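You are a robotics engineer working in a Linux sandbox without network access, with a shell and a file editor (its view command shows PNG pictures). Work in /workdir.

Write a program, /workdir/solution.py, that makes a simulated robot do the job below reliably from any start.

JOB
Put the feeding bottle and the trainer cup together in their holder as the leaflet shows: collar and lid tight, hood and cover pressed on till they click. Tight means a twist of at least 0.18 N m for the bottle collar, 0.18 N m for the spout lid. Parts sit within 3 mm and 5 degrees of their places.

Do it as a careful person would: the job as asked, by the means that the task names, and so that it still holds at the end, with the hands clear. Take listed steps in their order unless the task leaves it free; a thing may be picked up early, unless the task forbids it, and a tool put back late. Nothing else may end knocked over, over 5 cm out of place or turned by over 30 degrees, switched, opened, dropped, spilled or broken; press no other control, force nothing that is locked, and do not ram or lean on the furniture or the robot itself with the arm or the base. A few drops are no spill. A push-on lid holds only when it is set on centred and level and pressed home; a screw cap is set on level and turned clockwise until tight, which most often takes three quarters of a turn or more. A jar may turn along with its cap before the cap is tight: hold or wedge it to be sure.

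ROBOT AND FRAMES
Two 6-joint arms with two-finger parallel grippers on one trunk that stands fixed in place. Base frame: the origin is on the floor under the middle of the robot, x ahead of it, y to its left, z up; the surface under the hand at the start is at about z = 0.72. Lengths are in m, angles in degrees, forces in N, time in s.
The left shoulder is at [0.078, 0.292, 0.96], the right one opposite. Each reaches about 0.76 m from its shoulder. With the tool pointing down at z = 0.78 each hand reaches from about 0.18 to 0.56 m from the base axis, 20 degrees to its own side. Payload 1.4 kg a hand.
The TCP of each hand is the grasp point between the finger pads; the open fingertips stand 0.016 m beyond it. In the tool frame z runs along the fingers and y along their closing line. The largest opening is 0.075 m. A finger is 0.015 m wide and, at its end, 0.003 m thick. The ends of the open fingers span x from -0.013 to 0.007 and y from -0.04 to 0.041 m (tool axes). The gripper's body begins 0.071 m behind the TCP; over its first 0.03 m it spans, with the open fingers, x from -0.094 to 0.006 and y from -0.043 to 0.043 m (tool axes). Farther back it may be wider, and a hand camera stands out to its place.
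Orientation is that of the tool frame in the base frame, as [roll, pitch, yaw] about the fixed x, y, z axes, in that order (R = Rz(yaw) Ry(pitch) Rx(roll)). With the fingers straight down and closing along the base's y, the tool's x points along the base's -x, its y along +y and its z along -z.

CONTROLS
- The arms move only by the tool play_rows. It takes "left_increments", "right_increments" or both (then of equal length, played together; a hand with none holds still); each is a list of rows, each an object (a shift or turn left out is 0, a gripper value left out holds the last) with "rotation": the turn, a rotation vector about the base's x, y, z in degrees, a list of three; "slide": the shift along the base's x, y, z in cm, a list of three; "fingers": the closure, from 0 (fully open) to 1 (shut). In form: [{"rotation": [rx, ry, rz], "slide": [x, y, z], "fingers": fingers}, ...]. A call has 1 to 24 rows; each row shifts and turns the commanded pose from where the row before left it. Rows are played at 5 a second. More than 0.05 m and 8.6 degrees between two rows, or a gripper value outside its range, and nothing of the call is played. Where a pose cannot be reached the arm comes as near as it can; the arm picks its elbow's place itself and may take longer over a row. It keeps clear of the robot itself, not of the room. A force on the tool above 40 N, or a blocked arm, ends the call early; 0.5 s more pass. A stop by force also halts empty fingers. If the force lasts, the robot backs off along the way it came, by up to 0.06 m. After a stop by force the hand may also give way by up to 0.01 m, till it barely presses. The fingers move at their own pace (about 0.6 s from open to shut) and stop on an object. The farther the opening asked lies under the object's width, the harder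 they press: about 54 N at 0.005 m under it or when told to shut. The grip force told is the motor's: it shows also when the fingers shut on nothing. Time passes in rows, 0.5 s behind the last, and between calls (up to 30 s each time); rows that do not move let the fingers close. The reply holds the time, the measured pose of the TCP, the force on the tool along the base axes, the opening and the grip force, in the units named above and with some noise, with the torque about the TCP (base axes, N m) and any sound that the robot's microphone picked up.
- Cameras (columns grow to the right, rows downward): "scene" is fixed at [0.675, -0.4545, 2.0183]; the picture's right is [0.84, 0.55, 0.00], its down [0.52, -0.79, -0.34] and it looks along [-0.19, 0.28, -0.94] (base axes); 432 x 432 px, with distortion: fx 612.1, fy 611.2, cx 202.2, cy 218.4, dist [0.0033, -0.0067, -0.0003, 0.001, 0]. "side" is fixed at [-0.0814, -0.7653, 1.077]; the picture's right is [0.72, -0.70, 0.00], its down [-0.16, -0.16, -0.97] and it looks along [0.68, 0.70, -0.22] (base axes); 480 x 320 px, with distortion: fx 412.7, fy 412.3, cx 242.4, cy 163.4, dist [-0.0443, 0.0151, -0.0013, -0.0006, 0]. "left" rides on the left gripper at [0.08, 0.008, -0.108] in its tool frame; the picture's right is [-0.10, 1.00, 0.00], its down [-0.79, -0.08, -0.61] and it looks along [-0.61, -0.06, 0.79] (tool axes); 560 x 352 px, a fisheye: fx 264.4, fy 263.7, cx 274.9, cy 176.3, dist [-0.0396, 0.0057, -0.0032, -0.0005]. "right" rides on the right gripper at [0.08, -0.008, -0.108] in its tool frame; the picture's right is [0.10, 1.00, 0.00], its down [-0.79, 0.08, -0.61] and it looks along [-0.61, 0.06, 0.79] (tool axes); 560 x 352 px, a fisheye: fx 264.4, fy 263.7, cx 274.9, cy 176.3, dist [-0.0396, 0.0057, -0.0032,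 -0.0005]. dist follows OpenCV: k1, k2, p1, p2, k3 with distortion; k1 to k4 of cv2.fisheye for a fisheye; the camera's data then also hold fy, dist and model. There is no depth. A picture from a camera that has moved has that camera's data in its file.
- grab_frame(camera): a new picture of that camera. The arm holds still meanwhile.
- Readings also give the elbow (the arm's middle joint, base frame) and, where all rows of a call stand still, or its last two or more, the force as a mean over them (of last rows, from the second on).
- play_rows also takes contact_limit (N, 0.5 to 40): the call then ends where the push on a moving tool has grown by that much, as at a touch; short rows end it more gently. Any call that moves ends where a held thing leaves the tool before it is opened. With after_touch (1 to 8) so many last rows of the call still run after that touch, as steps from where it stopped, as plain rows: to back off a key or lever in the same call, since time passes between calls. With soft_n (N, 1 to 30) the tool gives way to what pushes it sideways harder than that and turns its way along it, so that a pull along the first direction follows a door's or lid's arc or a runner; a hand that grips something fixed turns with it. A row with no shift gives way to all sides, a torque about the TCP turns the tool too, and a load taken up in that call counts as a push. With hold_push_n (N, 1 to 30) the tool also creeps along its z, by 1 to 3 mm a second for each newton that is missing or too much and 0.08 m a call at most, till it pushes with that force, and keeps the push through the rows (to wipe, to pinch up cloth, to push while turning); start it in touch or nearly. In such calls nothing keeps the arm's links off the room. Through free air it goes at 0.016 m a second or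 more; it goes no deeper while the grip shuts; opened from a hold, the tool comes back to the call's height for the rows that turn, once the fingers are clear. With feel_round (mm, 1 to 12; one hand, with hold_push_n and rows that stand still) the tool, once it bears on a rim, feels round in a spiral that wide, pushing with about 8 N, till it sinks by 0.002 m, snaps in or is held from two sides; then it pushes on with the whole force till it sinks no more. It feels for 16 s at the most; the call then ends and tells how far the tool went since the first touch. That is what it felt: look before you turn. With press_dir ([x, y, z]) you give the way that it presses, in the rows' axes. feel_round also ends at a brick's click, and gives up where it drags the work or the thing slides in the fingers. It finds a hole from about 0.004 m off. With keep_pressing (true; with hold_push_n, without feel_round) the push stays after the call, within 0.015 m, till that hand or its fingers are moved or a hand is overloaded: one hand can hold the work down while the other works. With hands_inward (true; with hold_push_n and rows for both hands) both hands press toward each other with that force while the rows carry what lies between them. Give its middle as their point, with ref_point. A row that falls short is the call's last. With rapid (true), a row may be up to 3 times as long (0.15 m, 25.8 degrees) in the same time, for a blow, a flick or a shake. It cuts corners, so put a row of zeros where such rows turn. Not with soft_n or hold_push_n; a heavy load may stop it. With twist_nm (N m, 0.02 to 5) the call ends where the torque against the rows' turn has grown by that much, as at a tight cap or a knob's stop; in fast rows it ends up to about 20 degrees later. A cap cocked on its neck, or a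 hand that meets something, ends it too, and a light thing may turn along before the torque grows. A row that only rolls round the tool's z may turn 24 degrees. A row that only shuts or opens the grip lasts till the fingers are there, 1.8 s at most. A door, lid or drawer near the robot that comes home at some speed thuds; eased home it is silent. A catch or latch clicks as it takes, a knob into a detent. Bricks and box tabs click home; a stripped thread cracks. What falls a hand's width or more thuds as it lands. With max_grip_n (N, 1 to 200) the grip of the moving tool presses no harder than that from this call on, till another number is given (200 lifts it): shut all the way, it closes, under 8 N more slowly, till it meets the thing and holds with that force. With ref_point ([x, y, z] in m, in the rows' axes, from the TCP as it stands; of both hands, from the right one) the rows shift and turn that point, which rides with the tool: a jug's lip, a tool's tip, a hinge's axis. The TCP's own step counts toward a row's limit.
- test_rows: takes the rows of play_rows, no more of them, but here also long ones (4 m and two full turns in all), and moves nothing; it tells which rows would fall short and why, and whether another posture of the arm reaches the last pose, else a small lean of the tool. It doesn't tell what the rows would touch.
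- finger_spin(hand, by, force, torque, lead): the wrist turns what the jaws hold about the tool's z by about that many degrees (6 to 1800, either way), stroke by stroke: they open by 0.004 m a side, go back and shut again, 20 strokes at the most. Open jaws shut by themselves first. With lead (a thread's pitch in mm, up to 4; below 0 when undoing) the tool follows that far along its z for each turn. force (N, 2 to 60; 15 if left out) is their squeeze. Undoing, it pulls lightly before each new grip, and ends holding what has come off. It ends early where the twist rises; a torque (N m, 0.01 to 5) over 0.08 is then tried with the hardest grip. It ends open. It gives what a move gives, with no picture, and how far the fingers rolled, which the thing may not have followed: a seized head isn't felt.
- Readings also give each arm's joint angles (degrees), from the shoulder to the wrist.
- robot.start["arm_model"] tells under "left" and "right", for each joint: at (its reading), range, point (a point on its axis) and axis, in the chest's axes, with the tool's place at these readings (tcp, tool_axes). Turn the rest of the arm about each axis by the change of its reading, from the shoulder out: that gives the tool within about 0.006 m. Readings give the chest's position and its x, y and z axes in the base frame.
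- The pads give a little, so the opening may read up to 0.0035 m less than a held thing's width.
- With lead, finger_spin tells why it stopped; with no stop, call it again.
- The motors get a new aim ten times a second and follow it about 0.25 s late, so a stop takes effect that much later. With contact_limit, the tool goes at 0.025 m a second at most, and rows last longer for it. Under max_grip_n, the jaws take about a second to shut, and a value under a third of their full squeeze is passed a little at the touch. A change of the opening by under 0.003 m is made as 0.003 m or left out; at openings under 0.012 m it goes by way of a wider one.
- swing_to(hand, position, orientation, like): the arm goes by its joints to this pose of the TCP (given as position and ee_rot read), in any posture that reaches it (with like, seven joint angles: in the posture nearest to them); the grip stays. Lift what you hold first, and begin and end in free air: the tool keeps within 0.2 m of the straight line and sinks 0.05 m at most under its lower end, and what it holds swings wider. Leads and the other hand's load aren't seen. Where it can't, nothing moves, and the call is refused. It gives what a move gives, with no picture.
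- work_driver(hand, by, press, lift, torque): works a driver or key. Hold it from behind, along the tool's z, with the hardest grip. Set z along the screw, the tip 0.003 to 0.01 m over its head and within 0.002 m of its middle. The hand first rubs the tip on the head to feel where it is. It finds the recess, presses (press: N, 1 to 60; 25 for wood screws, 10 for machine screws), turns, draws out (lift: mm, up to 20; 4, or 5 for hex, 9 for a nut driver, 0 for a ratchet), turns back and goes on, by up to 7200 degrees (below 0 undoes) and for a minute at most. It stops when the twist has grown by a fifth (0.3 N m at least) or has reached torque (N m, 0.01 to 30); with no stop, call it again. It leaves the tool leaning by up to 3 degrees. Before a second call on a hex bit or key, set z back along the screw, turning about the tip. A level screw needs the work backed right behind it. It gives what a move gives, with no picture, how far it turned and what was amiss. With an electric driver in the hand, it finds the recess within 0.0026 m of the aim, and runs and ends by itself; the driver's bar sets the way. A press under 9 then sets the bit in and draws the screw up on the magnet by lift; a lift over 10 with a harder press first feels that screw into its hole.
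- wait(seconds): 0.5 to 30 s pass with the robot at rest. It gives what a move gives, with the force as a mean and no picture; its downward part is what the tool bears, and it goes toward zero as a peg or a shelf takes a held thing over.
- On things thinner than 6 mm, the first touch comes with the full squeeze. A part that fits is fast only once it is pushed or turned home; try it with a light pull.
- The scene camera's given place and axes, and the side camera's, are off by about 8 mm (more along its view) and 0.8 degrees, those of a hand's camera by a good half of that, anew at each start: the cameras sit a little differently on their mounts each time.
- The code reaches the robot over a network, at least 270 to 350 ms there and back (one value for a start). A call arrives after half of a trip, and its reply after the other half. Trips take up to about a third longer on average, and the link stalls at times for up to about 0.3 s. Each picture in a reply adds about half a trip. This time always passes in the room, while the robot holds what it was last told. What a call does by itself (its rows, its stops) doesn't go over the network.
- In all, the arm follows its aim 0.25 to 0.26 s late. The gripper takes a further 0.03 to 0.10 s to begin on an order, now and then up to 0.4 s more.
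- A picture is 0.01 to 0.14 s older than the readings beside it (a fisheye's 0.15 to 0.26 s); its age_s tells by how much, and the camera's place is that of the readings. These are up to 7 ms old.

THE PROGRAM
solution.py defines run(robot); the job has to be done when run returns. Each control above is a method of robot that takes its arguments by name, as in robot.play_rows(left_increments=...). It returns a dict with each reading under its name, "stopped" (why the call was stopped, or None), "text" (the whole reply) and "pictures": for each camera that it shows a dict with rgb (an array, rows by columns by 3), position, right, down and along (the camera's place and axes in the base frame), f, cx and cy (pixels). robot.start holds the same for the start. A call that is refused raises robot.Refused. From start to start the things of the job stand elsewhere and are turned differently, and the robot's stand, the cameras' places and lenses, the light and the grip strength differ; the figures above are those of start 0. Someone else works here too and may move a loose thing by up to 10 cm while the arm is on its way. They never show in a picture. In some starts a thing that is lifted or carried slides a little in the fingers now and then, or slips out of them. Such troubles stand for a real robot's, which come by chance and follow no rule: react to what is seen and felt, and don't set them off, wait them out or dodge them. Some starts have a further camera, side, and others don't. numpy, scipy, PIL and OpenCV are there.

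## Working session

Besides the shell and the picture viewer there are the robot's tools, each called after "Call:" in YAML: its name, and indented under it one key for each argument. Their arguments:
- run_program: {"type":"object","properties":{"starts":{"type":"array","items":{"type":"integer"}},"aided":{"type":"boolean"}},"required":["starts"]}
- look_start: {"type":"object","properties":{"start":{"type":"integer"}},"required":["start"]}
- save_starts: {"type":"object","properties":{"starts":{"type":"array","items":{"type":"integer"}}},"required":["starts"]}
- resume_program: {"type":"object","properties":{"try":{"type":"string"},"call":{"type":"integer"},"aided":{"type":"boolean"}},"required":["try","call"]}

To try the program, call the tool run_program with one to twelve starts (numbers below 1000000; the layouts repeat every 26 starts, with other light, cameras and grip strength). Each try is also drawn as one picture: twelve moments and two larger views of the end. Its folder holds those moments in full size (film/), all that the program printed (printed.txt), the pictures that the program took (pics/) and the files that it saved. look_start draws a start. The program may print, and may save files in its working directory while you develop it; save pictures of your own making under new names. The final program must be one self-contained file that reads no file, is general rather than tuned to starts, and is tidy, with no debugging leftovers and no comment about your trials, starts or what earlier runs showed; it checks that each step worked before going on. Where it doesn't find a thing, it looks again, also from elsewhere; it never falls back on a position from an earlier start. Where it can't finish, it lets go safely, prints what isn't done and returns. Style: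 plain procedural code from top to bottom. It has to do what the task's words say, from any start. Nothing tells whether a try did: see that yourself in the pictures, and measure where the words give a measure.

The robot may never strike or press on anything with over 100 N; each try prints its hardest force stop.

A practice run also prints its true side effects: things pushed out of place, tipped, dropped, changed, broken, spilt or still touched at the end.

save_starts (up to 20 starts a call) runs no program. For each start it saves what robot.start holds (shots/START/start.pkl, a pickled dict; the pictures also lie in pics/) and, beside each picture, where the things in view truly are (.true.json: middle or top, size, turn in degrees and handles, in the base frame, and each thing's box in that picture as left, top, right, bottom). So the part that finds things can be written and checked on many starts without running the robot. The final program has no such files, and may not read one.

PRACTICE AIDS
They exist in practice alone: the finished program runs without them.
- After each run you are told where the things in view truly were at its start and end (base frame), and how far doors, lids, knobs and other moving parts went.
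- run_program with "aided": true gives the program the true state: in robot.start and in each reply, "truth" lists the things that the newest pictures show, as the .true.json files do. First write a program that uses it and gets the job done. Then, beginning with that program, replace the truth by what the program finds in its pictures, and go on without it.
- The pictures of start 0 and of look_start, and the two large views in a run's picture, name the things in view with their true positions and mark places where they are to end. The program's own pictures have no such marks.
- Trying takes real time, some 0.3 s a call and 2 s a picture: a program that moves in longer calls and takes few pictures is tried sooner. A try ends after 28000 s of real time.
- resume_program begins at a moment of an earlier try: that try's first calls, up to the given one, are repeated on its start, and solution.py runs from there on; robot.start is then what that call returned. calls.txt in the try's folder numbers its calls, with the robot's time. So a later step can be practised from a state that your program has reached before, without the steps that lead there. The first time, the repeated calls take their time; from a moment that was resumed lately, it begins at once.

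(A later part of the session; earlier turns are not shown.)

```bash
cd /workdir && cat src/d_belief.py
```

```text
# ---------------------------------------------------------------- the arms' kinematics

JOINTS = [0, 1, 3, 4, 5, 6]
DOWN = np.diag([-1.0, 1.0, -1.0])
LEVER = np.array([1, 1, 1, 0.2, 0.2, 0.2])      # weighs a turn against a shift
ARMS = {}


def read_arm(start, hand):
    model, axes, chest = start["arm_model"][hand], np.array(start["chest axes"]).T, np.array(start["chest position"])
    u, _, v = np.linalg.svd(axes @ np.array(model["tool_axes"]).T)
    directions = unit(np.array(model["axis"])[JOINTS] @ axes.T)
    ARMS[hand] = dict(at=np.radians(model["at"])[JOINTS], range=np.radians(model["range"])[JOINTS], axes=directions,
                      skews=np.cross(np.eye(3), directions[:, None]), points=np.array(model["point"])[JOINTS] @ axes.T + chest,
                      tool=pose(axes @ model["tcp"] + chest, u @ v))


def forward(hand, angles):
    """The tool's pose, its Jacobian and the joints' places."""
    arm, T, points, axes = ARMS[hand], np.eye(4), [], []
    for point, axis, K, a in zip(arm["points"], arm["axes"], arm["skews"], angles - arm["at"]):
        points.append(T[:3, :3] @ point + T[:3, 3])
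        axes.append(T[:3, :3] @ axis)
        R = np.eye(3) + np.sin(a) * K + (1 - np.cos(a)) * K @ K
        T = T @ pose(point - R @ point, R)
    T, points, axes = T @ arm["tool"], np.array(points), np.array(axes)
    return T, np.vstack([np.cross(axes, T[:3, 3] - points).T, axes.T]), points


def joints_near(hand, target, angles, margin=0, rounds=3):
    """Joint angles that bring the tool to the target, this many degrees inside their limits and with the elbow well bent."""
    low, high = ARMS[hand]["range"].T + np.radians([[margin], [-margin]])
    low[2], weights = np.radians(10 + 12 * np.sqrt(margin)), LEVER ** 2
    for _ in range(rounds):
        T, J, _ = forward(hand, angles)
        miss, J = step_between(T, target), weights[:, None] * J
        if np.linalg.norm(LEVER * miss) < 2e-5:
            break
        for _ in range(4):
            change = np.linalg.solve(J.T @ J + 2e-6 * np.eye(6), J.T @ (weights * miss))
            blocked = (angles <= low) & (change < 0) | (angles >= high) & (change > 0)
            if not blocked.any():
                break
            J[:, blocked.argmax()] = 0
        angles = np.clip(angles + change * min(1, 0.6 / (abs(change).max() + 1e-9)), low, high)
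    return angles


# ---------------------------------------------------------------- what the program believes
# One Kalman filter holds each thing's pose, each camera's mount, and how far each hand truly is from its reading:
# the arm's "bend" (joint offsets, sag, a shift of the stand) and its "slack", which changes as it moves.

NOW = {}        # the robot and its latest readings
MEAN = {}       # poses (of a held thing and of a hand's camera: in the tool's frame) and the arms' error vectors
SLOT = {}       # where each entry of MEAN stands in the covariance
CARRIER = {}    # the hand that a part or a camera moves with
KNOWN = set()   # the things whose place is known
COV = np.zeros((160, 160))
SLACK = np.r_[[0.0008] * 3, np.radians([0.2] * 3)]


def spread(level, upward, lean, yaw):
    """Standard deviations of a pose from mm and degrees."""
    return np.r_[np.array([level, level, upward]) / 1000, np.radians([lean, lean, yaw])]


def believe(name, value, sigmas):
    if name not in SLOT:
        first = max((s.stop for s in SLOT.values()), default=0)
        SLOT[name] = slice(first, first + len(sigmas))
    MEAN[name] = value
    COV[SLOT[name], :] = COV[:, SLOT[name]] = 0
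    doubt(name, sigmas)


def doubt(name, sigmas):
    COV[SLOT[name], SLOT[name]] += np.diag(np.square(sigmas))


def shift_belief(origin, change):
    for name, value in origin.items():
        MEAN[name] = nudged(value, change[SLOT[name]]) if value.ndim == 2 else value + change[SLOT[name]]


def bend_slope(hand, angles):
    """How the tool's true pose departs from its reading with each of the arm's errors."""
    _, J, points = forward(hand, angles)
    masses = np.array([(points[1] + points[2]) / 2, (points[2] + points[3]) / 2, points[3], points[4], points[5]])
    weight_torque = [J[3:, j] @ np.cross(np.array([14, 10, 4, 4, 7])[j - 1:] @ (masses[j - 1:] - points[j]), -UP) for j in (1, 2, 3)]
    return np.c_[J, J[:, 1:4] * weight_torque, np.eye(6)]


def note(reply):
    """Takes in new readings."""
    NOW["reply"] = reply
    NOW["clicked"] = NOW.get("clicked") or "snap" in reply.get("heard", "")
    for hand in HANDS:
        read = pose(reply[hand + "_position"], Rotation.from_euler("xyz", reply[hand + "_ee_rot"], degrees=True).as_matrix())
        angles = joints_near(hand, read, np.radians(reply[hand + "_joint angles"])[JOINTS])
        if hand in NOW:
            moved = step_between(NOW[hand]["read"], read)
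            keep = np.exp(-np.linalg.norm(moved[:3]) / 0.06 - np.linalg.norm(moved[3:]) / 0.5)
            slack = SLOT[hand + " slack"]
            MEAN[hand + " slack"] = keep * MEAN[hand + " slack"]
            COV[slack, :] *= keep
            COV[:, slack] *= keep
            doubt(hand + " slack", SLACK * np.sqrt(1 - keep ** 2))
        state = NOW.setdefault(hand, dict(command=read))
        state.update(read=read, angles=angles, bend=bend_slope(hand, angles), opening=reply[hand + "_opening"])
    return reply


def tool_error(hand, bend):
    return bend @ MEAN[hand + " bend"] + MEAN[hand + " slack"]


def pose_of(name):
    """Where a thing, a camera or a hand's tool truly is."""
    if name in HANDS:
        return nudged(NOW[name]["read"], tool_error(name, NOW[name]["bend"]))
    return pose_of(CARRIER[name]) @ MEAN[name] if name in CARRIER else MEAN[name]


def pose_slope(name):
    """How that pose changes with the filter's state (6 rows)."""
    slope, frame = np.zeros((6, len(COV))), np.eye(4)
    if name in HANDS:
        slope[:, SLOT[name + " bend"]], slope[:, SLOT[name + " slack"]] = NOW[name]["bend"], np.eye(6)
        return slope
    if name in CARRIER:
        slope, frame = pose_slope(CARRIER[name]), pose_of(CARRIER[name])
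        slope[:3] += np.cross(slope[3:].T, frame[:3, :3] @ MEAN[name][:3, 3]).T
    slope[:, SLOT[name]] = np.kron(np.eye(2), frame[:3, :3])
    return slope


def attach(name, carrier, sigmas):
    """From now on the part moves with this hand or thing (None: with nothing)."""
    T, slope, frame = pose_of(name), pose_slope(name), pose_of(carrier) if carrier else np.eye(4)
    CARRIER.pop(name, None)
    MEAN[name] = inverse(frame) @ T
    if carrier:
        CARRIER[name] = carrier
        carried = pose_slope(name)
        carried[:, SLOT[name]] = 0
        slope -= carried
    change = np.eye(len(COV))
    change[SLOT[name]] = np.kron(np.eye(2), frame[:3, :3].T) @ slope
    COV[:] = change @ COV @ change.T
    doubt(name, sigmas)


def impose(name, slope, miss, sigmas):
    """Takes in what must hold for a part's pose on its carrier: slope @ its change = miss."""
    H = np.zeros((len(miss), len(COV)))
    H[:, SLOT[name]] = slope
    gain = COV @ H.T @ inverse(H @ COV @ H.T + np.diag(np.square(sigmas)))
    shift_belief(dict(MEAN), gain @ miss)
    COV[:] -= gain @ H @ COV


def centre_in_fingers(name):
    """A round part that is gripped stands midway between the fingers and square to their closing line."""
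    centre, axis = MEAN[name][:3, 3], MEAN[name][:3, 2]
    closing, to_pads = np.array([0.0, 1.0, 0.0]), axis * (axis @ (PADS - centre))
    slope = [np.r_[closing, np.cross(to_pads, closing)], np.r_[0, 0, 0, np.cross(axis, closing)]]
    impose(name, slope, -np.array([(centre + to_pads)[1], axis[1]]), [0.0005, np.radians(0.7)])


def loosen(name, slide, pivot):
    """A gripped part may have slid along the pads (mm) or pivoted about the closing line (degrees)."""
    closing = np.array([0.0, 1.0, 0.0])
    swing = np.radians(pivot) * np.r_[np.cross(closing, MEAN[name][:3, 3] - PADS), closing]
    COV[SLOT[name], SLOT[name]] += np.outer(swing, swing)
    doubt(name, np.r_[slide / 1000 * np.array([1, 0.1, 1]), np.radians([0.1, 0, 0.1])])


def start_belief(robot):
    for table in (NOW, MEAN, SLOT, CARRIER, KNOWN):
        table.clear()
    start = robot.start
    NOW["robot"] = robot
    for hand in HANDS:
        read_arm(start, hand)
        believe(hand + " bend", np.zeros(15), np.r_[np.radians([0.7, 1.5, 1.5, 2.5, 2.5, 2.5, 0.15, 0.2, 0.7]), spread(3, 3, 0.4, 0.4)])
        believe(hand + " slack", np.zeros(6), SLACK)
    note(start)
    for hand in HANDS:
        CARRIER[hand + " camera"] = hand
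        believe(hand + " camera", inverse(NOW[hand]["read"]) @ camera_pose(start["pictures"][hand]), spread(4.5, 5.5, 0.35, 0.35))
    believe("scene camera", camera_pose(start["pictures"]["scene"]), spread(8, 12, 0.7, 0.7))
    for name in SHAPES:
        believe(name, pose((0.48, 0, TRAY_TOP)), np.zeros(6))


def scene_things(camera):
    things = {name: (SHAPES[name], pose_of(name)) for name in SHAPES if name in KNOWN}
    for name in SOFT:
        if name in things and CARRIER.get(name) in HANDS:
            closing, squash = MEAN[name][1, :3], np.clip(1 - NOW[CARRIER[name]]["opening"] / SOFT[name], 0, 0.4)
            things[name] = (SHAPES[name], pose_of(name) @ pose(rotation=np.eye(3) - squash * np.outer(closing, closing)))
    for hand in HANDS:
        things[hand] = (gripper_solids(NOW[hand]["opening"]) + (WRIST if hand != camera else []), pose_of(hand))
    return things


def take_picture(camera):
    return prepare(dict(NOW["robot"].grab_frame(camera=camera)["pictures"][camera], name=camera))


def measure(pic, wanted, reach, widest):
    """Seeks the wanted things' edge points in a picture. Returns for each its thing, how its pixel moves with the state,
    how far it was sought, where it was found and how strongly, how much it counts, and whether the colours fit."""
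    camera = pic["name"] + " camera"
    eye = pose_of(camera)
    edges = expected_edges(pic, eye, scene_things(pic["name"]), [name for name in wanted if name in SHAPES or name == pic["name"]])
    if len(edges["points"]) < 5:
        return None
    uv, normal, slope = edge_geometry(pic, eye, edges)
    J = -np.c_[slope, np.cross(edges["points"] - eye[:3, 3], slope)] @ pose_slope(camera)
    width, weight = np.zeros(len(uv)), np.zeros(len(uv))
    for name in np.unique(edges["name"]):
        rows, key = edges["name"] == name, (camera, name)
        J[rows] += np.c_[slope[rows], np.cross(edges["points"][rows] - pose_of(name)[:3, 3], slope[rows])] @ pose_slope(name)
        unsure = np.sqrt(((J[rows] @ COV) * J[rows]).sum(1).max())
        reach[key] = max(2, 0.6 * reach[key]) if key in reach else np.clip(2.5 * unsure + 1.5, 3.3, widest)
        width[rows], weight[rows] = reach[key], 1 / max(2, rows.sum() / 25)
    offset, strength, colour_fits = find_edges(pic, uv, normal, edges, width)
    sure = np.where(np.linalg.norm(edges["contrast"], axis=1) > 0.12, 1, 0.35)
    return edges["name"], J, width, offset, strength, sure, weight, colour_fits


def match(pics, wanted, first=0.0, widest=22):
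    """Moves the belief till the wanted things' outlines lie on the pictures' edges.
    Returns the information gained, and for each thing the share of its edge points that were found and their number."""
    origin, change = dict(MEAN), np.zeros(len(COV)) + first
    shift_belief(origin, change)
    reach, information, shares = {}, np.zeros_like(COV), {}
    for _ in range(9):
        measured = [rows for rows in (measure(pic, wanted, reach, widest) for pic in pics) if rows]
        if not measured:
            break
        names, J, width, left, strength, sure, weight, colour_fits = map(np.concatenate, zip(*measured))
        weight *= sure * np.clip((strength - 0.015) / 0.05, 0, 1) / (width / 5) ** 2
        offset = left + J @ change
        for scale in (0.8, 0.4, 0.25):
            robust = weight / (1 + (left / (scale * width)) ** 2)
            information = J.T @ (robust[:, None] * J)
            change = COV @ np.linalg.solve(np.eye(len(COV)) + information @ COV, J.T @ (robust * offset))
            left = offset - J @ change
        shift_belief(origin, change)
        found = (abs(left) < 0.9) & (strength > 0.03) | colour_fits
        shares = {name: (np.average(found, weights=sure * (names == name)), (names == name).sum()) for name in wanted if name in names}
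        if width.max() <= 2:
            break
    return information, shares


def fit(pics, wanted, first=0.0, widest=22):
    """Updates the belief from pictures. Returns those of the wanted things that they confirm, and those that they contradict."""
    origin, wanted, missed = dict(MEAN), sorted(wanted), set()
    for _ in range(3):
        information, shares = match(pics, wanted, first, widest)
        poor = {name for name, (share, _) in shares.items() if share < 0.4}
        missed |= {name for name in poor if shares[name][1] >= 30}
        if not poor:
            COV[:] = COV @ np.linalg.inv(np.eye(len(COV)) + information @ COV)
            COV[:] = (COV + COV.T) / 2
            return {name for name, (share, count) in shares.items() if share > 0.5 and count >= 20}, missed
        MEAN.update(origin)
        wanted = [name for name in wanted if name not in poor]
    return set(), missed


# ---------------------------------------------------------------- finding things

def find_fingers(hand, pictures):
    """Places a hand's camera on its mount by the open fingers, which stay dark through all pictures. True if they are found."""
    pic = prepare(dict(pictures[0], rgb=np.max([pic["rgb"] for pic in pictures], 0), name=hand))
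    camera, slot = pose_of(hand + " camera"), SLOT[hand + " camera"]
    uv, normal, slope = edge_geometry(pic, camera, expected_edges(pic, camera, scene_things(hand), [hand]))
    shifts = np.random.default_rng(0).normal(0, 0.005, (12000, 3))
    across = -shifts @ (slope @ pose_of(hand)[:3, :3]).T
    inside, outside = (pixels_at(pic["colours"], uv + normal * (across + side)[..., None]).mean(-1) for side in (-2.5, 2.5))
    first = np.zeros(len(COV))
    first[slot][:3] = shifts[np.clip(outside - inside - np.maximum(0, inside - 0.4), -0.2, 0.25).mean(1).argmax()]
    return hand in fit([pic], [hand], first, 5)[0]


def register(pic, name):
    """A rough search for the holder, or for the tray with it. Returns the change of the state that puts it there, and its score."""
    rim = np.array([(s * 0.11, y, 0, s, 0, 0) for s in (-1, 1) for y in np.linspace(-0.27, 0.27, 14)]
                   + [(x, s * 0.28, 0, 0, s, 0) for s in (-1, 1) for x in np.linspace(-0.1, 0.1, 8)])
    plate = np.array([(s * 0.037, y, 0.004, -s, 0, 0) for s in (-1, 1) for y in np.linspace(-0.08, 0.08, 7)]
                     + [(x, s * 0.09, 0.004, 0, -s, 0) for s in (-1, 1) for x in (-0.025, 0, 0.025)])
    middle, rim_weight = (HOLDER_ON_TRAY, 0.5) if name == "tray" else ((0, 0, 0), 0)
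    borders = np.r_[rim, plate + np.r_[middle, 0, 0, 0]]
    points = np.r_[borders[:, :3] + 0.012 * borders[:, 3:], borders[:, :3] - 0.012 * borders[:, 3:], [np.add(middle, (0, -0.052, 0.01))]]
    features = cv2.GaussianBlur(np.dstack([np.minimum(pic["colours"].min(2), 0.8), likeness(pic["colours"], GREEN)]), (0, 0), 2.5)
    camera, seen_from, T = pose_of(pic["name"] + " camera"), pose_slope(pic["name"] + " camera"), pose_of(name)
    slope = pose_slope(name) - seen_from
    slope[:3] -= np.cross(seen_from[3:].T, T[:3, 3] - camera[:3, 3]).T
    prior = slope @ COV @ slope.T + 1e-12 * np.eye(6)
    random = np.random.default_rng(0)
    steps = random.multivariate_normal(np.zeros(6), 1.5 * prior, 12000)
    for keep in (60, 40, 30, 20, 1):
        placed = np.einsum("sij,nj->sni", turn(steps[:, 3:]) @ T[:3, :3], points) + T[:3, 3] + steps[:, None, :3]
        uv = project(pic, apply(inverse(camera), placed))
        values = pixels_at(features, uv) * in_picture(pic, uv)[..., None]
        n = len(borders)
        both = in_picture(pic, uv[:, :n]) & in_picture(pic, uv[:, n:-1])
        contrast = np.clip((values[:, :n, 0] - values[:, n:-1, 0]) / 0.3, -0.5, 1) * both
        score = rim_weight * contrast[:, :len(rim)].mean(1) + 0.35 * contrast[:, len(rim):].mean(1) + 0.15 * values[:, -1, 1]
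        best = steps[np.argsort(-score)[:keep]]
        jitter = random.multivariate_normal(np.zeros(6), prior, 2000) * random.uniform(0.02, 0.35, (2000, 1))
        steps = np.r_[best, best[random.integers(keep, size=2000)] + jitter]
    return COV @ slope.T @ np.linalg.solve(prior, best[0]), score.max()


def ground_at(points):
    """The height of the tray or the table under these points."""
    return np.where((abs(apply(inverse(pose_of("tray")), points)[..., :2]) < (0.11, 0.28)).all(-1), TRAY_TOP, TABLE)


def rest_pose(name, lean):
    """A part as it stands or lies at the origin, tipped about the x axis by this many degrees."""
    R = turn(np.radians([lean, 0, 0]))
    surface = SURFACE[name] @ R.T
    return pose((0, -surface[:, 1].mean() * (lean > 0), -surface[:, 2].min() if lean or name == "ring" else 0), R)


def silhouette(solid, T, eye, depth):
    """Thirty points just inside the outline of a solid placed at T, followed by thirty just outside."""
    eye = apply(inverse(T), eye)
    rows = outline(solid, eye, 0.004)
    across = unit(np.cross(rows[:, :3] - eye, rows[:, 3:6]))
    across *= np.sign((across * rows[:, 6:9]).sum(1))[:, None] * depth
    rim = np.flatnonzero(~np.isfinite(ray_hits(solid, eye, unit(rows[:, :3] + across - eye))))
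    chosen = rim[np.linspace(0, len(rim) - 1, 30).astype(int)]
    return apply(T, np.r_[rows[chosen, :3] - across[chosen], rows[chosen, :3] + across[chosen]])


def likely_poses(pic, name, lean):
    """Poses on a grid round the tray in which the outline and colour of a part with this lean suit the picture best."""
    camera, solid = pose_of(pic["name"] + " camera"), SHAPES[name][0]
    xs, ys = np.arange(-0.25, 0.13, 0.004), np.arange(-0.42, 0.42, 0.004)
    places = apply(pose_of("tray"), np.stack(np.meshgrid(xs, ys, [0], indexing="ij"), -1).reshape(-1, 3))
    places[:, 2] = ground_at(places)
    if name == "ring" and not lean:
        places[np.linalg.norm(places - apply(pose_of("tray"), RING_POST), axis=1) < 0.012, 2] += RING_POST_LIFT
    rests = [pose(rotation=yaw_turn(heading)) @ rest_pose(name, lean) for heading in (range(0, 360, 12) if lean % 180 else [0])]
    to_eye = camera[:3, 3] - places
    distance, bearings = np.hypot(to_eye[:, 0], to_eye[:, 1]), turn(np.arctan2(to_eye[:, 1], to_eye[:, 0])[:, None] * UP)
    neutral, score = np.ptp(solid["colour"]) < 0.1, np.zeros((len(places), len(rests)))
    features = np.dstack([likeness(pic["colours"], solid["colour"]), pic["colours"].mean(2)])
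    middles = project(pic, apply(inverse(camera), places + 0.02 * UP))
    visible = in_picture(pic, middles) & (distance < 0.35) & (pixels_at(maximum_filter(features[..., 0], 90), middles) > 0.5)
    for band in np.unique(np.round(distance[visible] / 0.05)):
        cells = np.flatnonzero(visible & (np.round(distance / 0.05) == band))
        eye = np.array([distance[cells].mean(), 0, to_eye[cells, 2].mean()])
        for column, rest in enumerate(rests):
            points = silhouette(solid, rest, eye, 0.0015 if name == "ring" else 0.0028)
            uv = project(pic, apply(inverse(camera), points @ bearings[cells].transpose(0, 2, 1) + places[cells, None]))
            inside, outside = np.split(pixels_at(features, uv), 2, axis=1)
            drop = inside - outside
            evidence = inside[..., 0] * np.clip(abs(drop[..., 1]) / 0.12, 0, 1) if neutral else drop[..., 0]
            score[cells, column] = (evidence * in_picture(pic, uv[:, :30])).mean(1)
    peak = score == maximum_filter(score.reshape(len(xs), len(ys), -1), (7, 7, 3), mode="wrap").reshape(score.shape)
    best = sorted(np.argwhere(peak & (score > 0.25)), key=lambda at: -score[tuple(at)])[:40]
    return [pose(places[cell], bearings[cell]) @ rests[column] for cell, column in best]


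def handle_yaw(pic, place):
    """The direction in which the ring's handles show."""
    yaws = np.arange(-90, 90, 3)
    points = [(s * x / 1000, 0, z / 1000) for x, z in [(31, 3)] + HANDLE for s in (-1, 1)]
    uv = project(pic, apply(inverse(pose_of(pic["name"] + " camera")), np.array([apply(pose(place, yaw_turn(a)), points) for a in yaws])))
    return yaws[gaussian_filter1d(pixels_at(likeness(pic["colours"], ORANGE), uv).mean(1), 1, mode="wrap").argmax()]


def best_fit(pics, name, starts, sigmas):
    """Matches a part to the pictures from each of these poses. Returns how well it fits from each, and where it ends."""
    origin, before, known, trials = dict(MEAN), COV.copy(), set(KNOWN), []
    KNOWN.add(name)
    for T in starts:
        believe(name, T, sigmas)
        share, count = match(pics, [name])[1].get(name, (0, 0))
        trials.append((share * min(1, count / 30), MEAN[name]))
        MEAN.update(origin)
    COV[:] = before
    KNOWN.intersection_update(known)
    return trials


def forget(name):
    attach(name, None, np.zeros(6))
    KNOWN.discard(name)


def has_room(name, T):
    """Whether a part could rest at T without being inside the holder or another part."""
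    on_holder = (abs(apply(inverse(pose_of("holder")) @ T, SURFACE[name])[:, :2]) < (0.037, 0.09)).all(1)
    middles = {other: apply(pose_of(other), SURFACE[other].mean(0))[:2] for other in loose_parts()}
    return on_holder.mean() < 0.2 and all(np.linalg.norm(apply(T, SURFACE[name].mean(0))[:2] - middle) > 0.03 for middle in middles.values())


def candidates(pic, name, leans, perches=()):
    """Poses in which a part suits the picture: at rest anywhere with one of these leans, or near one of the perches.
    Each comes with its score, from which the less likely kinds of rest lose a little, and with its spread."""
    sigmas = spread(2, 3, 4, 5)
    trials = [(share - 0.15, T, sigmas) for share, T in best_fit([pic], name, perches, sigmas)]
    for lean in leans:
        sigmas = spread(4, 3, 6, 7) if lean % 180 else spread(3, 2, 3, 4) if name == "ring" else spread(3, 1, 0.5, 0)
        starts = [T for T in likely_poses(pic, name, lean) if has_room(name, T)][:8 if lean % 180 else 4]
        if name == "ring" and not lean:
            starts = [pose(T[:3, 3], yaw_turn(handle_yaw(pic, T[:3, 3]))) for T in starts]
        trials += [(share - 0.08 * (lean > 0) - 0.12 * (lean == 180), T, sigmas) for share, T in best_fit([pic], name, starts, sigmas)]
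    return [trial for trial in trials if trial[0] > 0.55]


def accept(name, trials):
    """Believes the best of the candidates. True if there is one."""
    if trials:
        believe(name, *max(trials, key=lambda trial: trial[0])[1:])
        KNOWN.add(name)
    return bool(trials)


def search(pic, name, leans=(0,), perches=()):
    forget(name)
    return accept(name, candidates(pic, name, leans, perches))


def follow_slide(pics, name):
    """Tries whether a held part has swung round or slid down in the fingers, and keeps what suits the pictures best."""
    down, sigmas = -pose_of(CARRIER[name])[2, :3] * (1, 0, 1), np.r_[0.0015, 0.0004, 0.0015, np.radians([0.5, 2, 0.5])]
    trials = []
    for slides, angles in (((0,), (0, -5, 5)), ((-4, 4, 8, 13, 18, 24), (0,)), ((0, 6, 12, 18), (-22, -11, 11, 22))):
        starts = [pose(PADS, turn(np.radians([0, angle, 0]))) @ pose(slide / 1000 * down - PADS) @ MEAN[name] for slide in slides for angle in angles]
        for share, T in best_fit(pics, name, starts, sigmas):
            change = np.linalg.norm(step_between(MEAN[name], T) / sigmas)
            trials.append((share - 0.035 * np.sqrt(change), change, T))
        score, change, found = max(trials, key=lambda trial: trial[0])
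        if score > 0.62:
            break
    if change > 1.5 and score > 0.45:
        if change > 4: print('NOTE slide', name, len(pics), '%.2f %.2f' % (trials[0][0], score), step_between(MEAN[name], found) * [1e3, 1e3, 1e3, 57, 57, 57])
        believe(name, found, sigmas)


def find_tray(pic):
    """Places the camera of this picture by the tray and its holder. True if they are found."""
    if "tray" not in KNOWN:
        believe("tray", pose((0.48, 0, TRAY_TOP)), spread(90, 0, 0, 15))
    origin, before, known = dict(MEAN), COV.copy(), set(KNOWN)
    first, score = register(pic, "tray")
    if "tray" not in KNOWN:
        shift_belief(origin, first)
        believe("tray", MEAN["tray"], spread(20, 0, 0, 3))
        believe("holder", MEAN["tray"] @ pose(HOLDER_ON_TRAY), spread(20, 0, 0, 3))
        KNOWN.update(("tray", "holder"))
        first = 0.0
    if score > 0.35 and {"tray", "holder"} <= fit([pic], KNOWN | set(HANDS), first, 12)[0]:
        return True
    MEAN.update(origin)
    COV[:] = before
    KNOWN.intersection_update(known)
    return False


def find_holder(pic):
    """Finds the holder again if it has been moved."""
    last, before, sigmas = MEAN["holder"], COV.copy(), spread(5, 0.5, 0.1, 4)
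    believe("holder", last, spread(50, 0, 0, 20))
    moved = nudged(last, register(pic, "holder")[0][SLOT["holder"]])
    COV[:] = before
    (unmoved, _), (share, found) = best_fit([pic], "holder", [last, moved], sigmas)
    if share > max(0.6, unmoved + 0.2):
        print('NOTE holder', unmoved, share, step_between(last, found))
        believe("holder", found, sigmas)


def loose_parts():
    return {name for name in PARTS if name in KNOWN and name not in CARRIER}


def look(*hands):
    """Takes a picture with each of these hands' cameras and learns from them. Returns the things that they confirm."""
    pics = [take_picture(hand) for hand in hands]
    held = {name for name in KNOWN if CARRIER.get(name) in HANDS}
    for name in KNOWN - held:
        doubt(name, spread(0.2 if name in PARTS else 0.02, 0.02, 0.01, 0.01))
    if "ring" in KNOWN and COV[SLOT["ring"], SLOT["ring"]][5, 5] > 0.1:
        ring, sigmas = pose_of("ring"), np.sqrt(np.diag(COV)[SLOT["ring"]])
        change = wrapped(handle_yaw(pics[0], ring[:3, 3]) - yaw_of(ring), 180)
        believe("ring", MEAN["ring"] @ pose(rotation=yaw_turn(change)), np.r_[sigmas[:5], np.radians(4)])
    confirmed, missed = fit(pics, KNOWN - held | set(hands))
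    if "holder" in missed:
        find_holder(pics[0])
    for name in held:
        follow_slide(pics, name)
        loosen(name, 0.4, 0.8)
        confirmed |= fit(pics, [name])[0]
    for name in sorted(missed & loose_parts()):
        last = MEAN[name]
        if level_distance(last, pose_of(hands[0] + " camera")) < 0.3 and not search(pics[0], name):
            believe(name, last, spread(2, 1, 1, 3))
            KNOWN.add(name)
    return confirmed
```

```bash
cd /workdir && cat src/b_shapes.py; cat show.py; cat devlib.py | head -120
```

```text
# ---------------------------------------------------------------- the things of the job (mm, origin in the middle of the foot)

WHITE, GREY, DARK, BACKDROP = (1.0, 1.0, 1.0), (0.7, 0.7, 0.7), (0.33, 0.33, 0.33), (0.88, 0.88, 0.88)
GREEN, PINK, PURPLE = (0.3, 0.62, 0.17), (0.95, 0.47, 0.66), (0.66, 0.45, 0.85)
SKY, BLUE, AMBER, ORANGE = (0.36, 0.56, 0.8), (0.12, 0.38, 0.76), (0.8, 0.52, 0.17), (1.0, 0.52, 0.14)
HANDLE = [(35.4, -0.3), (49, -3.1), (55, -14.1), (53.9, -27.9), (46, -41)]

SHAPES = {
    "tray": [box((-106.5, 106.5), (-276, 276), (-5, -0.05), DARK, False),
             turned([(9, 0), (9, 34.7), (0, 34.7)], DARK, (72, 30, 0)),
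             turned([(15.7, 0), (15.7, 50), (23.1, 51), (23.1, 59.4), (0, 59.4)], DARK, (40, -228, 0)),
             *[rod((s * 106.5, -268, 2.1), (s * 106.5, 268, 2.1), 4.4, DARK) for s in (-1, 1)],
             *[rod((-98, s * 276.1, 2.1), (98, s * 276.1, 2.1), 4.4, DARK) for s in (-1, 1)]],
    "holder": [box((-36.7, 36.7), (-90, 90), (3.6, 4.3), WHITE),
               turned([(31.1, 4), (31.1, 22.2), (28.4, 22.2), (28.4, 4)], WHITE, (0, 52, 0)),
               turned([(33.2, 4), (33.2, 22.2), (30.5, 22.2), (30.5, 4)], WHITE, (0, -52, 0)),
               turned([(0, 5), (24, 5), (24, 5.1), (0, 5.1)], GREEN, (0, -52, 0))],
    "bottle": [turned([(0, 0.8), (25, 0.8), (25.9, 4.8), (25.9, 103), (22.2, 107.2), (18.2, 113.5), (18.2, 128), (15.3, 128), (15.3, 113)], GREY)],
    "vent": [turned([(0, 0), (4, 0), (4, 66.5), (13.5, 72.5), (14.6, 78.5), (17.8, 78.5), (17.8, 80.6), (8.3, 80.6), (8.3, 90.5), (0, 90.5)], BLUE)],
    "teat": [turned([(0, 0.5), (17.8, 0.5), (17.8, 2.8), (13.5, 2.8), (13.5, 13.5), (11.8, 18.2), (6.6, 25.9), (5.7, 31.9), (5.6, 38.3),
                     (4.7, 41), (0, 41)], AMBER)],
    "collar": [turned([(0, 0.3), (24.5, 0.3), (24.5, 18.4), (19.6, 18.4), (19.6, 22.7), (18, 24), (14.1, 24), (14.1, 16), (19, 16), (19, 0.3)],
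                      GREY, creases=(2, 6))],
    "hood": [turned([(0, 0.5), (23.8, 0.5), (23.6, 13.1), (21.6, 26.2), (19.9, 37.6), (15.9, 45), (0, 45)], SKY)],
    "cup": [turned([(0, 1.5), (27, 1.5), (27.9, 4.8), (27.9, 67.7), (25.3, 68.9), (22.2, 68.9), (22.2, 90), (19.5, 90), (19.5, 3), (0, 3)],
                   GREEN, creases=(7,))],
    "ring": [turned([(23.4, 2), (23.4, 0.3), (28.3, 0.3), (28.3, 4.6), (23.4, 4.6), (23.4, 2)], ORANGE),
             *[box((s * 27, s * 37), (-5.6, 5.6), (0.3, 4.6), ORANGE) for s in (-1, 1)],
             *[rod((s * a[0], 0, a[1]), (s * b[0], 0, b[1]), 4.8, ORANGE) for s in (-1, 1) for a, b in zip(HANDLE, HANDLE[1:])]],
    "lid": [turned([(0, 1), (28, 1), (28, 22.2), (23.2, 22.2), (23.2, 26.5), (14.4, 30.1), (0, 30.1)], PINK, creases=(2, 4)),
            turned([(12, 30), (7.5, 49), (0, 49)], WHITE, outlined=False)],
    "cover": [turned([(0, 0.6), (27.3, 0.6), (27.3, 12.7), (24.7, 21.6), (21.5, 29.7), (18.9, 34.2), (0, 34.2)], PURPLE)],
}
PARTS = ["bottle", "vent", "teat", "collar", "hood", "cup", "ring", "lid", "cover"]
HANDS = ["left", "right"]
TABLE, TRAY_TOP = 0.72, 0.725
HOLDER_ON_TRAY = (-0.03, 0, 0)
RING_POST, RING_POST_LIFT = (0.04, -0.228, 0), 0.011     # on its post the ring is this much higher than on its handles
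LEANS = dict(bottle=(0, 6, 90, 180), vent=(0, 80), teat=(0, 108), collar=(0, 90, 180), hood=(0, 98, 180), cup=(0, 6, 90, 180), ring=(0, 63, 180),
             lid=(0, 90, 127), cover=(0, 100, 180))      # the angles at which each part can come to rest
SOFT = dict(teat=0.0267, hood=0.0463, cover=0.0533)      # the opening of the fingers under which these parts are squashed
LEAFLET = np.array([(0.13 + 0.39 * z, y, z) for z in np.arange(0, 0.28, 0.02) for y in np.arange(-0.46, 0.46, 0.02)])

# Sections through a finger, in the tool's frame: z, x of its far and near edge, y of its inner and outer face.
FINGER = [(16, 0.5, 5, 0, 2.5), (10.4, -7.6, 6.3, 0, 3.1), (-14, -29.3, 7.2, 0.7, 6.9), (-44, -56, 7.7, 2.5, 18.5), (-71, -80, 8, 0, 24)]
PADS = np.array([0.0, 0.0, 0.008])
PALM = [box((-94, 8), (-50, 50), (-105, -68), DARK, False), box((-10, 8), (-45, 45), (-70, -50), DARK, False)]
WRIST = [box((-85, -5), (-40, 40), (-260, -100), DARK, False), box((-10, 100), (-24, 24), (-130, -90), DARK, False)]


def gripper_solids(opening):
    solids = []
    for side in (-1, 1):
        sections = [[(x, side * (500 * opening + y), z) for x in (far, near) for y in (inner, outer)] for z, far, near, inner, outer in FINGER]
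        solids += [block(sections[0] + sections[1] + sections[2], DARK), block(sections[2] + sections[3], DARK),
                   block(sections[3] + sections[4], DARK, False)]
    return solids + PALM


def surface_points(solids):
    points = []
    for solid in solids:
        if "corners" in solid:
            for a, b in (solid["corners"][list(edge[:2])] for edge in solid["edges"]):
                points.append(np.linspace(a, b, int(np.linalg.norm(b - a) / 0.012) + 2))
            continue
        for a, b in zip(solid["profile"], solid["profile"][1:]):
            for r, z in np.linspace(a, b, int(np.linalg.norm(b - a) / 0.008) + 2):
                angles = np.linspace(0, 2 * np.pi, int(r * 900) + 1, endpoint=False)
                points.append(apply(solid["frame"], np.c_[r * np.cos(angles), r * np.sin(angles), z + 0 * angles]))
    return np.vstack(points)


SURFACE = {name: surface_points(solids) for name, solids in SHAPES.items()}
TRAY_RELIEF = surface_points(SHAPES["tray"][1:])


def height_of(name):
    return SURFACE[name][:, 2].max()
# show.py run name half k n1 n2 ... : crops with the belief after each look
from devlib import *
L = load_run(sys.argv[1]); name = sys.argv[2]; half, k = int(sys.argv[3]), int(sys.argv[4]); ims = []
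for n in map(int, sys.argv[5:]):
    dev_restore(L['states'][abs(n)]); pic = pic_at(L, abs(n))
    im = overlay(pic, k) if n > 0 else cv2.resize(pic['rgb'], None, fx=k, fy=k, interpolation=cv2.INTER_CUBIC)
    im = crop(im, pic, name, k, half) if half else im
    im = np.ascontiguousarray(im[::-1, ::-1] if pic['name'] != 'scene' else im)
    cv2.putText(im, str(n), (5, 18), 0, .6, (255,255,255), 2); ims.append(im)
mont(ims, max(1, 1700//ims[0].shape[1]))
import glob, pickle, zlib, sys, re, json, time
for f in sorted(glob.glob('/workdir/src/[a-z]_*.py')): exec(compile(open(f).read(), f, 'exec'))
STATE=None; TRACE=[]
exec(open('/workdir/dev.py').read())
np.set_printoptions(suppress=True, linewidth=220, precision=2)
from mont import mont
def load_run(run):
    return pickle.load(open((glob.glob(f'/workdir/runs/{run}/log.pkl') or glob.glob(f'/workdir/runs/{run}*/log.pkl'))[0], 'rb'))
def pic_at(L, n):
    e = next(e for e in L['looks'] if e['n'] == n)
    return prepare(dict(e['pic'], rgb=cv2.imdecode(e['png'], 1), name=e['cam']))
def overlay(pic, k=2):
    im = cv2.resize(pic['rgb'], None, fx=k, fy=k, interpolation=cv2.INTER_CUBIC)
    cam = pose_of(pic['name']+' camera'); th = scene_things(pic['name'])
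    e = expected_edges(pic, cam, th, [n for n in th if n not in HANDS or n == pic['name']])
    if len(e['points']):
        uv, n, g = edge_geometry(pic, cam, e)
        for p, c in zip(uv, e['contrast']):
            q = (p+.5)*k-.5
            cv2.circle(im, (int(q[0]*16), int(q[1]*16)), 14, (255,0,0) if np.linalg.norm(c) > .12 else (255,255,0), -1, cv2.LINE_AA, 4)
    return im
def crop(im, pic, name, k, half=70):
    uv = (project(pic, apply(inverse(pose_of(pic['name']+' camera')), apply(pose_of(name), (0,0,CENTRE.get(name,0)))))*k).astype(int)
    im = np.pad(im, ((half*k,)*2, (half*k,)*2, (0,0)))
    uv = np.clip(uv, 0, np.array(im.shape[1::-1])-2*half*k)
    return im[uv[1]:uv[1]+2*half*k, uv[0]:uv[0]+2*half*k]
```

```bash
cd /workdir && awk '/#38[0-9]|#39[0-9]|#40[0-9]|#41[0-5]/{p=1} p{print; n++} n>70{exit}' runs/025_start42/printed.txt | cut -c1-260
```

```text
  #380 t624 r 3x cmd[ -2.1   1.1 -66.4] rot[0.8 0.5 0.3] mv[  2.   -1.3 -60.7] F[0.6 0.8 0.8] Tz0.00 op74.9 g0   
  #381 t625 r 3x cmd[0. 0. 0.] rot[-0.  0.  0.] mv[-0.1  0.  -0.1] F[ 0.4 -0.2  1.4] Tz-0.03 op74.9 g0 {'max_grip_n': 200}  
 #382 fit r ?ring true[  52.  -305.    31.5] yaw131.0 tilt63 err[18.  14.1 11.2] lean2.6 | ?cup true[ -1. -52.   5.] yaw-92.0 tilt0 err[1.  0.7 0.1] lean0.2 | BAD ['ring']
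Trouble: the ring is not where it was.
== #382 let_go ring
  #383 t628 r 4x cmd[3.4 2.5 8.8] rot[-0.3 -1.   0.4] mv[0.  0.7 0. ] F[ 1.1 -0.3 -0.1] Tz0.01 op74.9 g0   
  #384 t629 l 4x cmd[ 0.8 -0.8 -3.8] rot[0.1 0.6 0.1] mv[ 0.3 -1.1 -0.4] F[-1.3 -0.4 -0.8] Tz-0.04 op75.0 g0   
  #385 t631 r 4x cmd[ 1.2  0.3 91.7] rot[ 0.  -1.  -0.1] mv[-2.2  0.7 80.4] F[-1.2 -0.7 -1.6] Tz-0.03 op74.9 g0   
  #386 t632 r 1x cmd[-0.6 -0.5 -6. ] rot[0.2 1.  0.2] mv[ 1.2 -0.4  3.7] F[-2.5 -0.1 -1.7] Tz0.03 op74.9 g0   
  #387 t637 r 21x cmd[-189.9  -62.    62. ] rot[ 19.6  -8.2 109.1] mv[-186.6  -63.3   63.8] F[ 4.  -1.2  1.5] Tz0.00 op74.9 g0   
== #387 locate ring
  #388 t641 r 14x cmd[ 59.6 238.6 -10.9] rot[ -9.9   8.9 -41.2] mv[ 56.6 237.8  -9.8] F[-4.6 -2.6 -2. ] Tz0.05 op74.9 g0   
 #389 fit r cup true[ -1. -52.   5.] yaw-92.0 tilt0 err[1.2 0.7 0.2] lean0.2 | 
 #389 fit r ring true[  52.  -305.    31.5] yaw131.0 tilt63 err[ 3.4 -0.  -1.4] lean63.4 | cup true[ -1. -52.   5.] yaw-92.0 tilt0 err[1.2 0.7 0.2] lean0.2 | 
== #389 examine ring
  #390 t648 r 11x cmd[  86.9 -197.9 -107.3] rot[ -2.1  -4.4 -31. ] mv[  89.9 -193.3 -102.7] F[0.8 0.5 0.8] Tz-0.02 op74.9 g0   
 #391 fit r ?cup true[ -1. -52.   5.] yaw-92.0 tilt0 err[1.2 0.7 0.2] lean0.2 | 
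NOTE examine ring [(np.float64(0.89), 63)]
  #392 t653 r 11x cmd[  1.  -15.   11.1] rot[ 5.7 -3.7 60.6] mv[ -1.6 -16.3  -0.8] F[ 4.1 -0.1 -0.5] Tz-0.07 op74.9 g0   
 #393 fit r cup true[ -1. -52.   5.] yaw-92.0 tilt0 err[1.1 0.7 0.2] lean0.2 | 
NOTE examine ring [(np.float64(1.86), 63)]
== #393 bring ring
ring right -18 yaw 26 cost 10.7
== #393 take_hold ring right 20
  #394 t666 r 7x cmd[-26.9 -45.9 -48.2] rot[ 36.1  -3.6 -11.5] mv[-22.9 -48.6 -37.2] F[-0.7  0.6  0.7] Tz-0.04 op74.9 g0   
  #395 t668 r 3x cmd[0. 0. 0.] rot[0. 0. 0.] mv[-0.1 -0.1  0. ] F[1.1 0.2 1.3] Tz-0.03 op74.9 g0 {'max_grip_n': 200}  
 #396 fit r ring true[  52.  -305.    31.5] yaw131.0 tilt63 err[1.1 0.7 1.5] lean64.6 | cup true[ -1. -52.   5.] yaw-92.0 tilt0 err[1.1 0.7 0.2] lean0.2 | 
  #397 t672 r 12x cmd[ 33.6  40.1 -42.7] rot[-1.3 -0.1 -0.2] mv[ 28.   40.2 -43.7] F[-3.1  1.7  1.9] Tz0.06 op74.9 g0   
 #398 fit r ring true[  52.  -305.    31.5] yaw131.0 tilt63 err[1.  1.2 0.6] lean63.1 | cup true[ -1. -52.   5.] yaw-92.0 tilt0 err[1.1 0.7 0.1] lean0.2 | 
  #399 t674 r 2x cmd[-1.4  8.4 -9. ] rot[0.  0.8 0.2] mv[ 2.9  8.  -7.7] F[-0.5 -0.2  1. ] Tz0.04 op74.9 g0   
 #400 fit r ring true[  52.  -305.    31.5] yaw131.0 tilt63 err[1.  1.1 0.5] lean62.9 | cup true[ -1. -52.   5.] yaw-92.0 tilt0 err[1.  0.8 0.1] lean0.2 | 
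  #401 t677 r 3x cmd[0. 0. 0.] rot[0. 0. 0.] mv[ 0.7 -0.3 -0.5] F[ 0.2 -2.5  2.3] Tz0.05 op63.2 g17 {'max_grip_n': 20}  
  #402 t678 r 3x cmd[0. 0. 0.] rot[0. 0. 0.] mv[0. 0. 0.] F[-0.9 -0.5  0.9] Tz0.01 op75.0 g0 {'max_grip_n': 200}  
Trouble: the fingers do not hold the ring.
== #402 let_go ring
  #403 t680 r 4x cmd[ 3.8 -1.7  6.7] rot[ 0.4 -0.9 -0.1] mv[-0.9 -1.1  0.3] F[ 1.2 -0.7 -0.4] Tz0.01 op75.0 g0   
  #404 t682 l 4x cmd[ 1.  -0.7  0.7] rot[ 0.1 -0.1 -0.2] mv[ 0.2 -0.6  0. ] F[-0.5  0.6  0.3] Tz-0.03 op75.0 g0   
  #405 t684 r 6x cmd[  2.2  -0.4 148.3] rot[-0.2 -0.8  0.1] mv[  2.    0.6 140.2] F[ 0.4 -0.7 -1.2] Tz0.02 op75.0 g0   
  #406 t686 r 9x cmd[-161.1  -26.3   53.3] rot[-34.9   0.2  21.5] mv[-153.6  -28.    64. ] F[ 2.8 -0.2  0.1] Tz-0.06 op75.0 g0   
  #407 t688 r 1x cmd[ 2.3 -0.7 -0.7] rot[-0.3 -0.5 -0.1] mv[-0.5  0.2 -0.4] F[ 3.2 -1.9  1.6] Tz0.04 op75.0 g0   
  #408 t688 r 1x cmd[-0.6  1.6 -1.3] rot[0.5 0.2 0.1] mv[-1.   0.  -1.2] F[ 1.3 -0.5  0.9] Tz-0.02 op75.0 g0   
== #408 locate ring
  #409 t692 r 14x cmd[ 59.9 237.3 -10.9] rot[ -9.5   9.  -41.3] mv[ 58.  236.6 -10.5] F[-3.6 -2.2 -1.7] Tz0.02 op75.0 g0   
 #410 fit r cup true[ -1. -52.   5.] yaw-92.0 tilt0 err[1.  0.7 0.1] lean0.2 | 
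 #410 fit r ring true[  52.  -300.    31.5] yaw130.0 tilt63 err[ 3.8 -0.6 -1.6] lean63.4 | cup true[ -1. -52.   5.] yaw-92.0 tilt0 err[1.1 0.7 0.1] lean0.2 | 
== #410 examine ring
  #411 t700 r 11x cmd[  86.9 -193.2 -106.1] rot[ -2.2  -4.6 -30.1] mv[  88.6 -187.9 -101.4] F[-2.4  0.1  0.1] Tz0.00 op75.0 g0   
 #412 fit r ?cup true[ -1. -52.   5.] yaw-92.0 tilt0 err[1.1 0.7 0.1] lean0.2 | 
NOTE examine ring [(np.float64(0.9), 63)]
  #413 t706 r 11x cmd[ -0.2 -14.2   4. ] rot[ 6.2 -2.8 60.1] mv[ -0.3 -16.5  -1.2] F[-0.3  0.7  0.7] Tz-0.09 op75.0 g0   
 #414 fit r cup true[ -1. -52.   5.] yaw-92.0 tilt0 err[1.1 0.7 0.1] lean0.2 | 
NOTE examine ring [(np.float64(1.87), 63)]
== #414 bring ring
ring right -18 yaw 25 cost 10.6
== #414 take_hold ring right 20
  #415 t720 r 7x cmd[-28.1 -44.3 -42.2] rot[ 35.8  -4.5 -14. ] mv[-27.8 -46.2 -40.7] F[-2.4  3.   1.9] Tz-0.08 op75.0 g0   
  #416 t721 r 3x cmd[0. 0. 0.] rot[0. 0. 0.] mv[-0.6  0.6 -0.6] F[-2.   1.6 -0.2] Tz-0.03 op75.0 g0 {'max_grip_n': 200}  
 #417 fit r ring true[  52.  -300.    31.5] yaw130.0 tilt63 err[ 1.7 -0.   1.3] lean64.7 | cup true[ -1. -52.   5.] yaw-92.0 tilt0 err[1.1 0.7 0.1] lean0.3 | 
  #418 t723 r 1x cmd[ 9.2 -4.8 15.6] rot[-1.3 -2.5  0.4] mv[ 2.6 -1.9  3.5] F[-1.7  1.4 -1.6] Tz0.00 op75.0 g0   
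  #419 t726 r 12x cmd[ 26.6  43.7 -57.2] rot[-0.1  1.9 -0.2] mv[ 30.1  39.4 -43.7] F[-1.9  0.8  0.5] Tz0.03 op75.0 g0   
  #420 t727 r 1x cmd[-2.9  1.1 -1.3] rot[0.  0.8 0.2] mv[-1.1  1.5 -0.7] F[-1.9  0.9  1.4] Tz0.00 op75.0 g0   
 #421 fit r ring true[  52.  -300.    31.5] yaw130.0 tilt63 err[1.5 0.9 0.5] lean63.3 | cup true[ -1. -52.   5.] yaw-92.0 tilt0 err[1.1 0.7 0.1] lean0.3 | 
  #422 t729 r 2x cmd[ 5.9  6.1 -6.4] rot[-0.5 -0.7  0.1] mv[ 5.7  6.  -5.6] F[-2.1  0.3  0.1] Tz0.05 op75.0 g0   
  #423 t730 r 1x cmd[-3.5  1.5 -0.7] rot[0.5 1.  0.1] mv[-1.8  0.4 -1.6] F[-1.8 -0.1  1.7] Tz0.02 op75.0 g0   
 #424 fit r ring true[  52.  -300.    31.5] yaw130.0 tilt63 err[1.3 0.8 0.5] lean63.2 | cup true[ -1. -52.   5.] yaw-92.0 tilt0 err[1.1 0.7 0. ] lean0.3 | 
  #425 t733 r 3x cmd[0. 0. 0.] rot[0. 0. 0.] mv[-0.4  0.2 -0.4] F[-0.8  0.   1.6] Tz0.04 op63.2 g18 {'max_grip_n': 20}  
  #426 t734 r 3x cmd[0. 0. 0.] rot[0. 0. 0.] mv[ 0.  -0.1  0. ] F[-1.4  0.   1. ] Tz0.03 op75.0 g0 {'max_grip_n': 200}  
Trouble: the fingers do not hold the ring.
== #426 let_go ring
  #427 t736 r 4x cmd[ 0.1 -1.4  3.6] rot[-0.  -0.3  0.1] mv[ 0.4 -0.4  0.2] F[1.8 0.1 0.1] Tz-0.02 op75.0 g0   
  #428 t738 l 4x cmd[ 1.3 -0.6  1.1] rot[-0.  -0.1 -0.1] mv[ 0.  -0.4  0.1] F[-1.3  0.8 -1. ] Tz0.02 op75.0 g0   
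```

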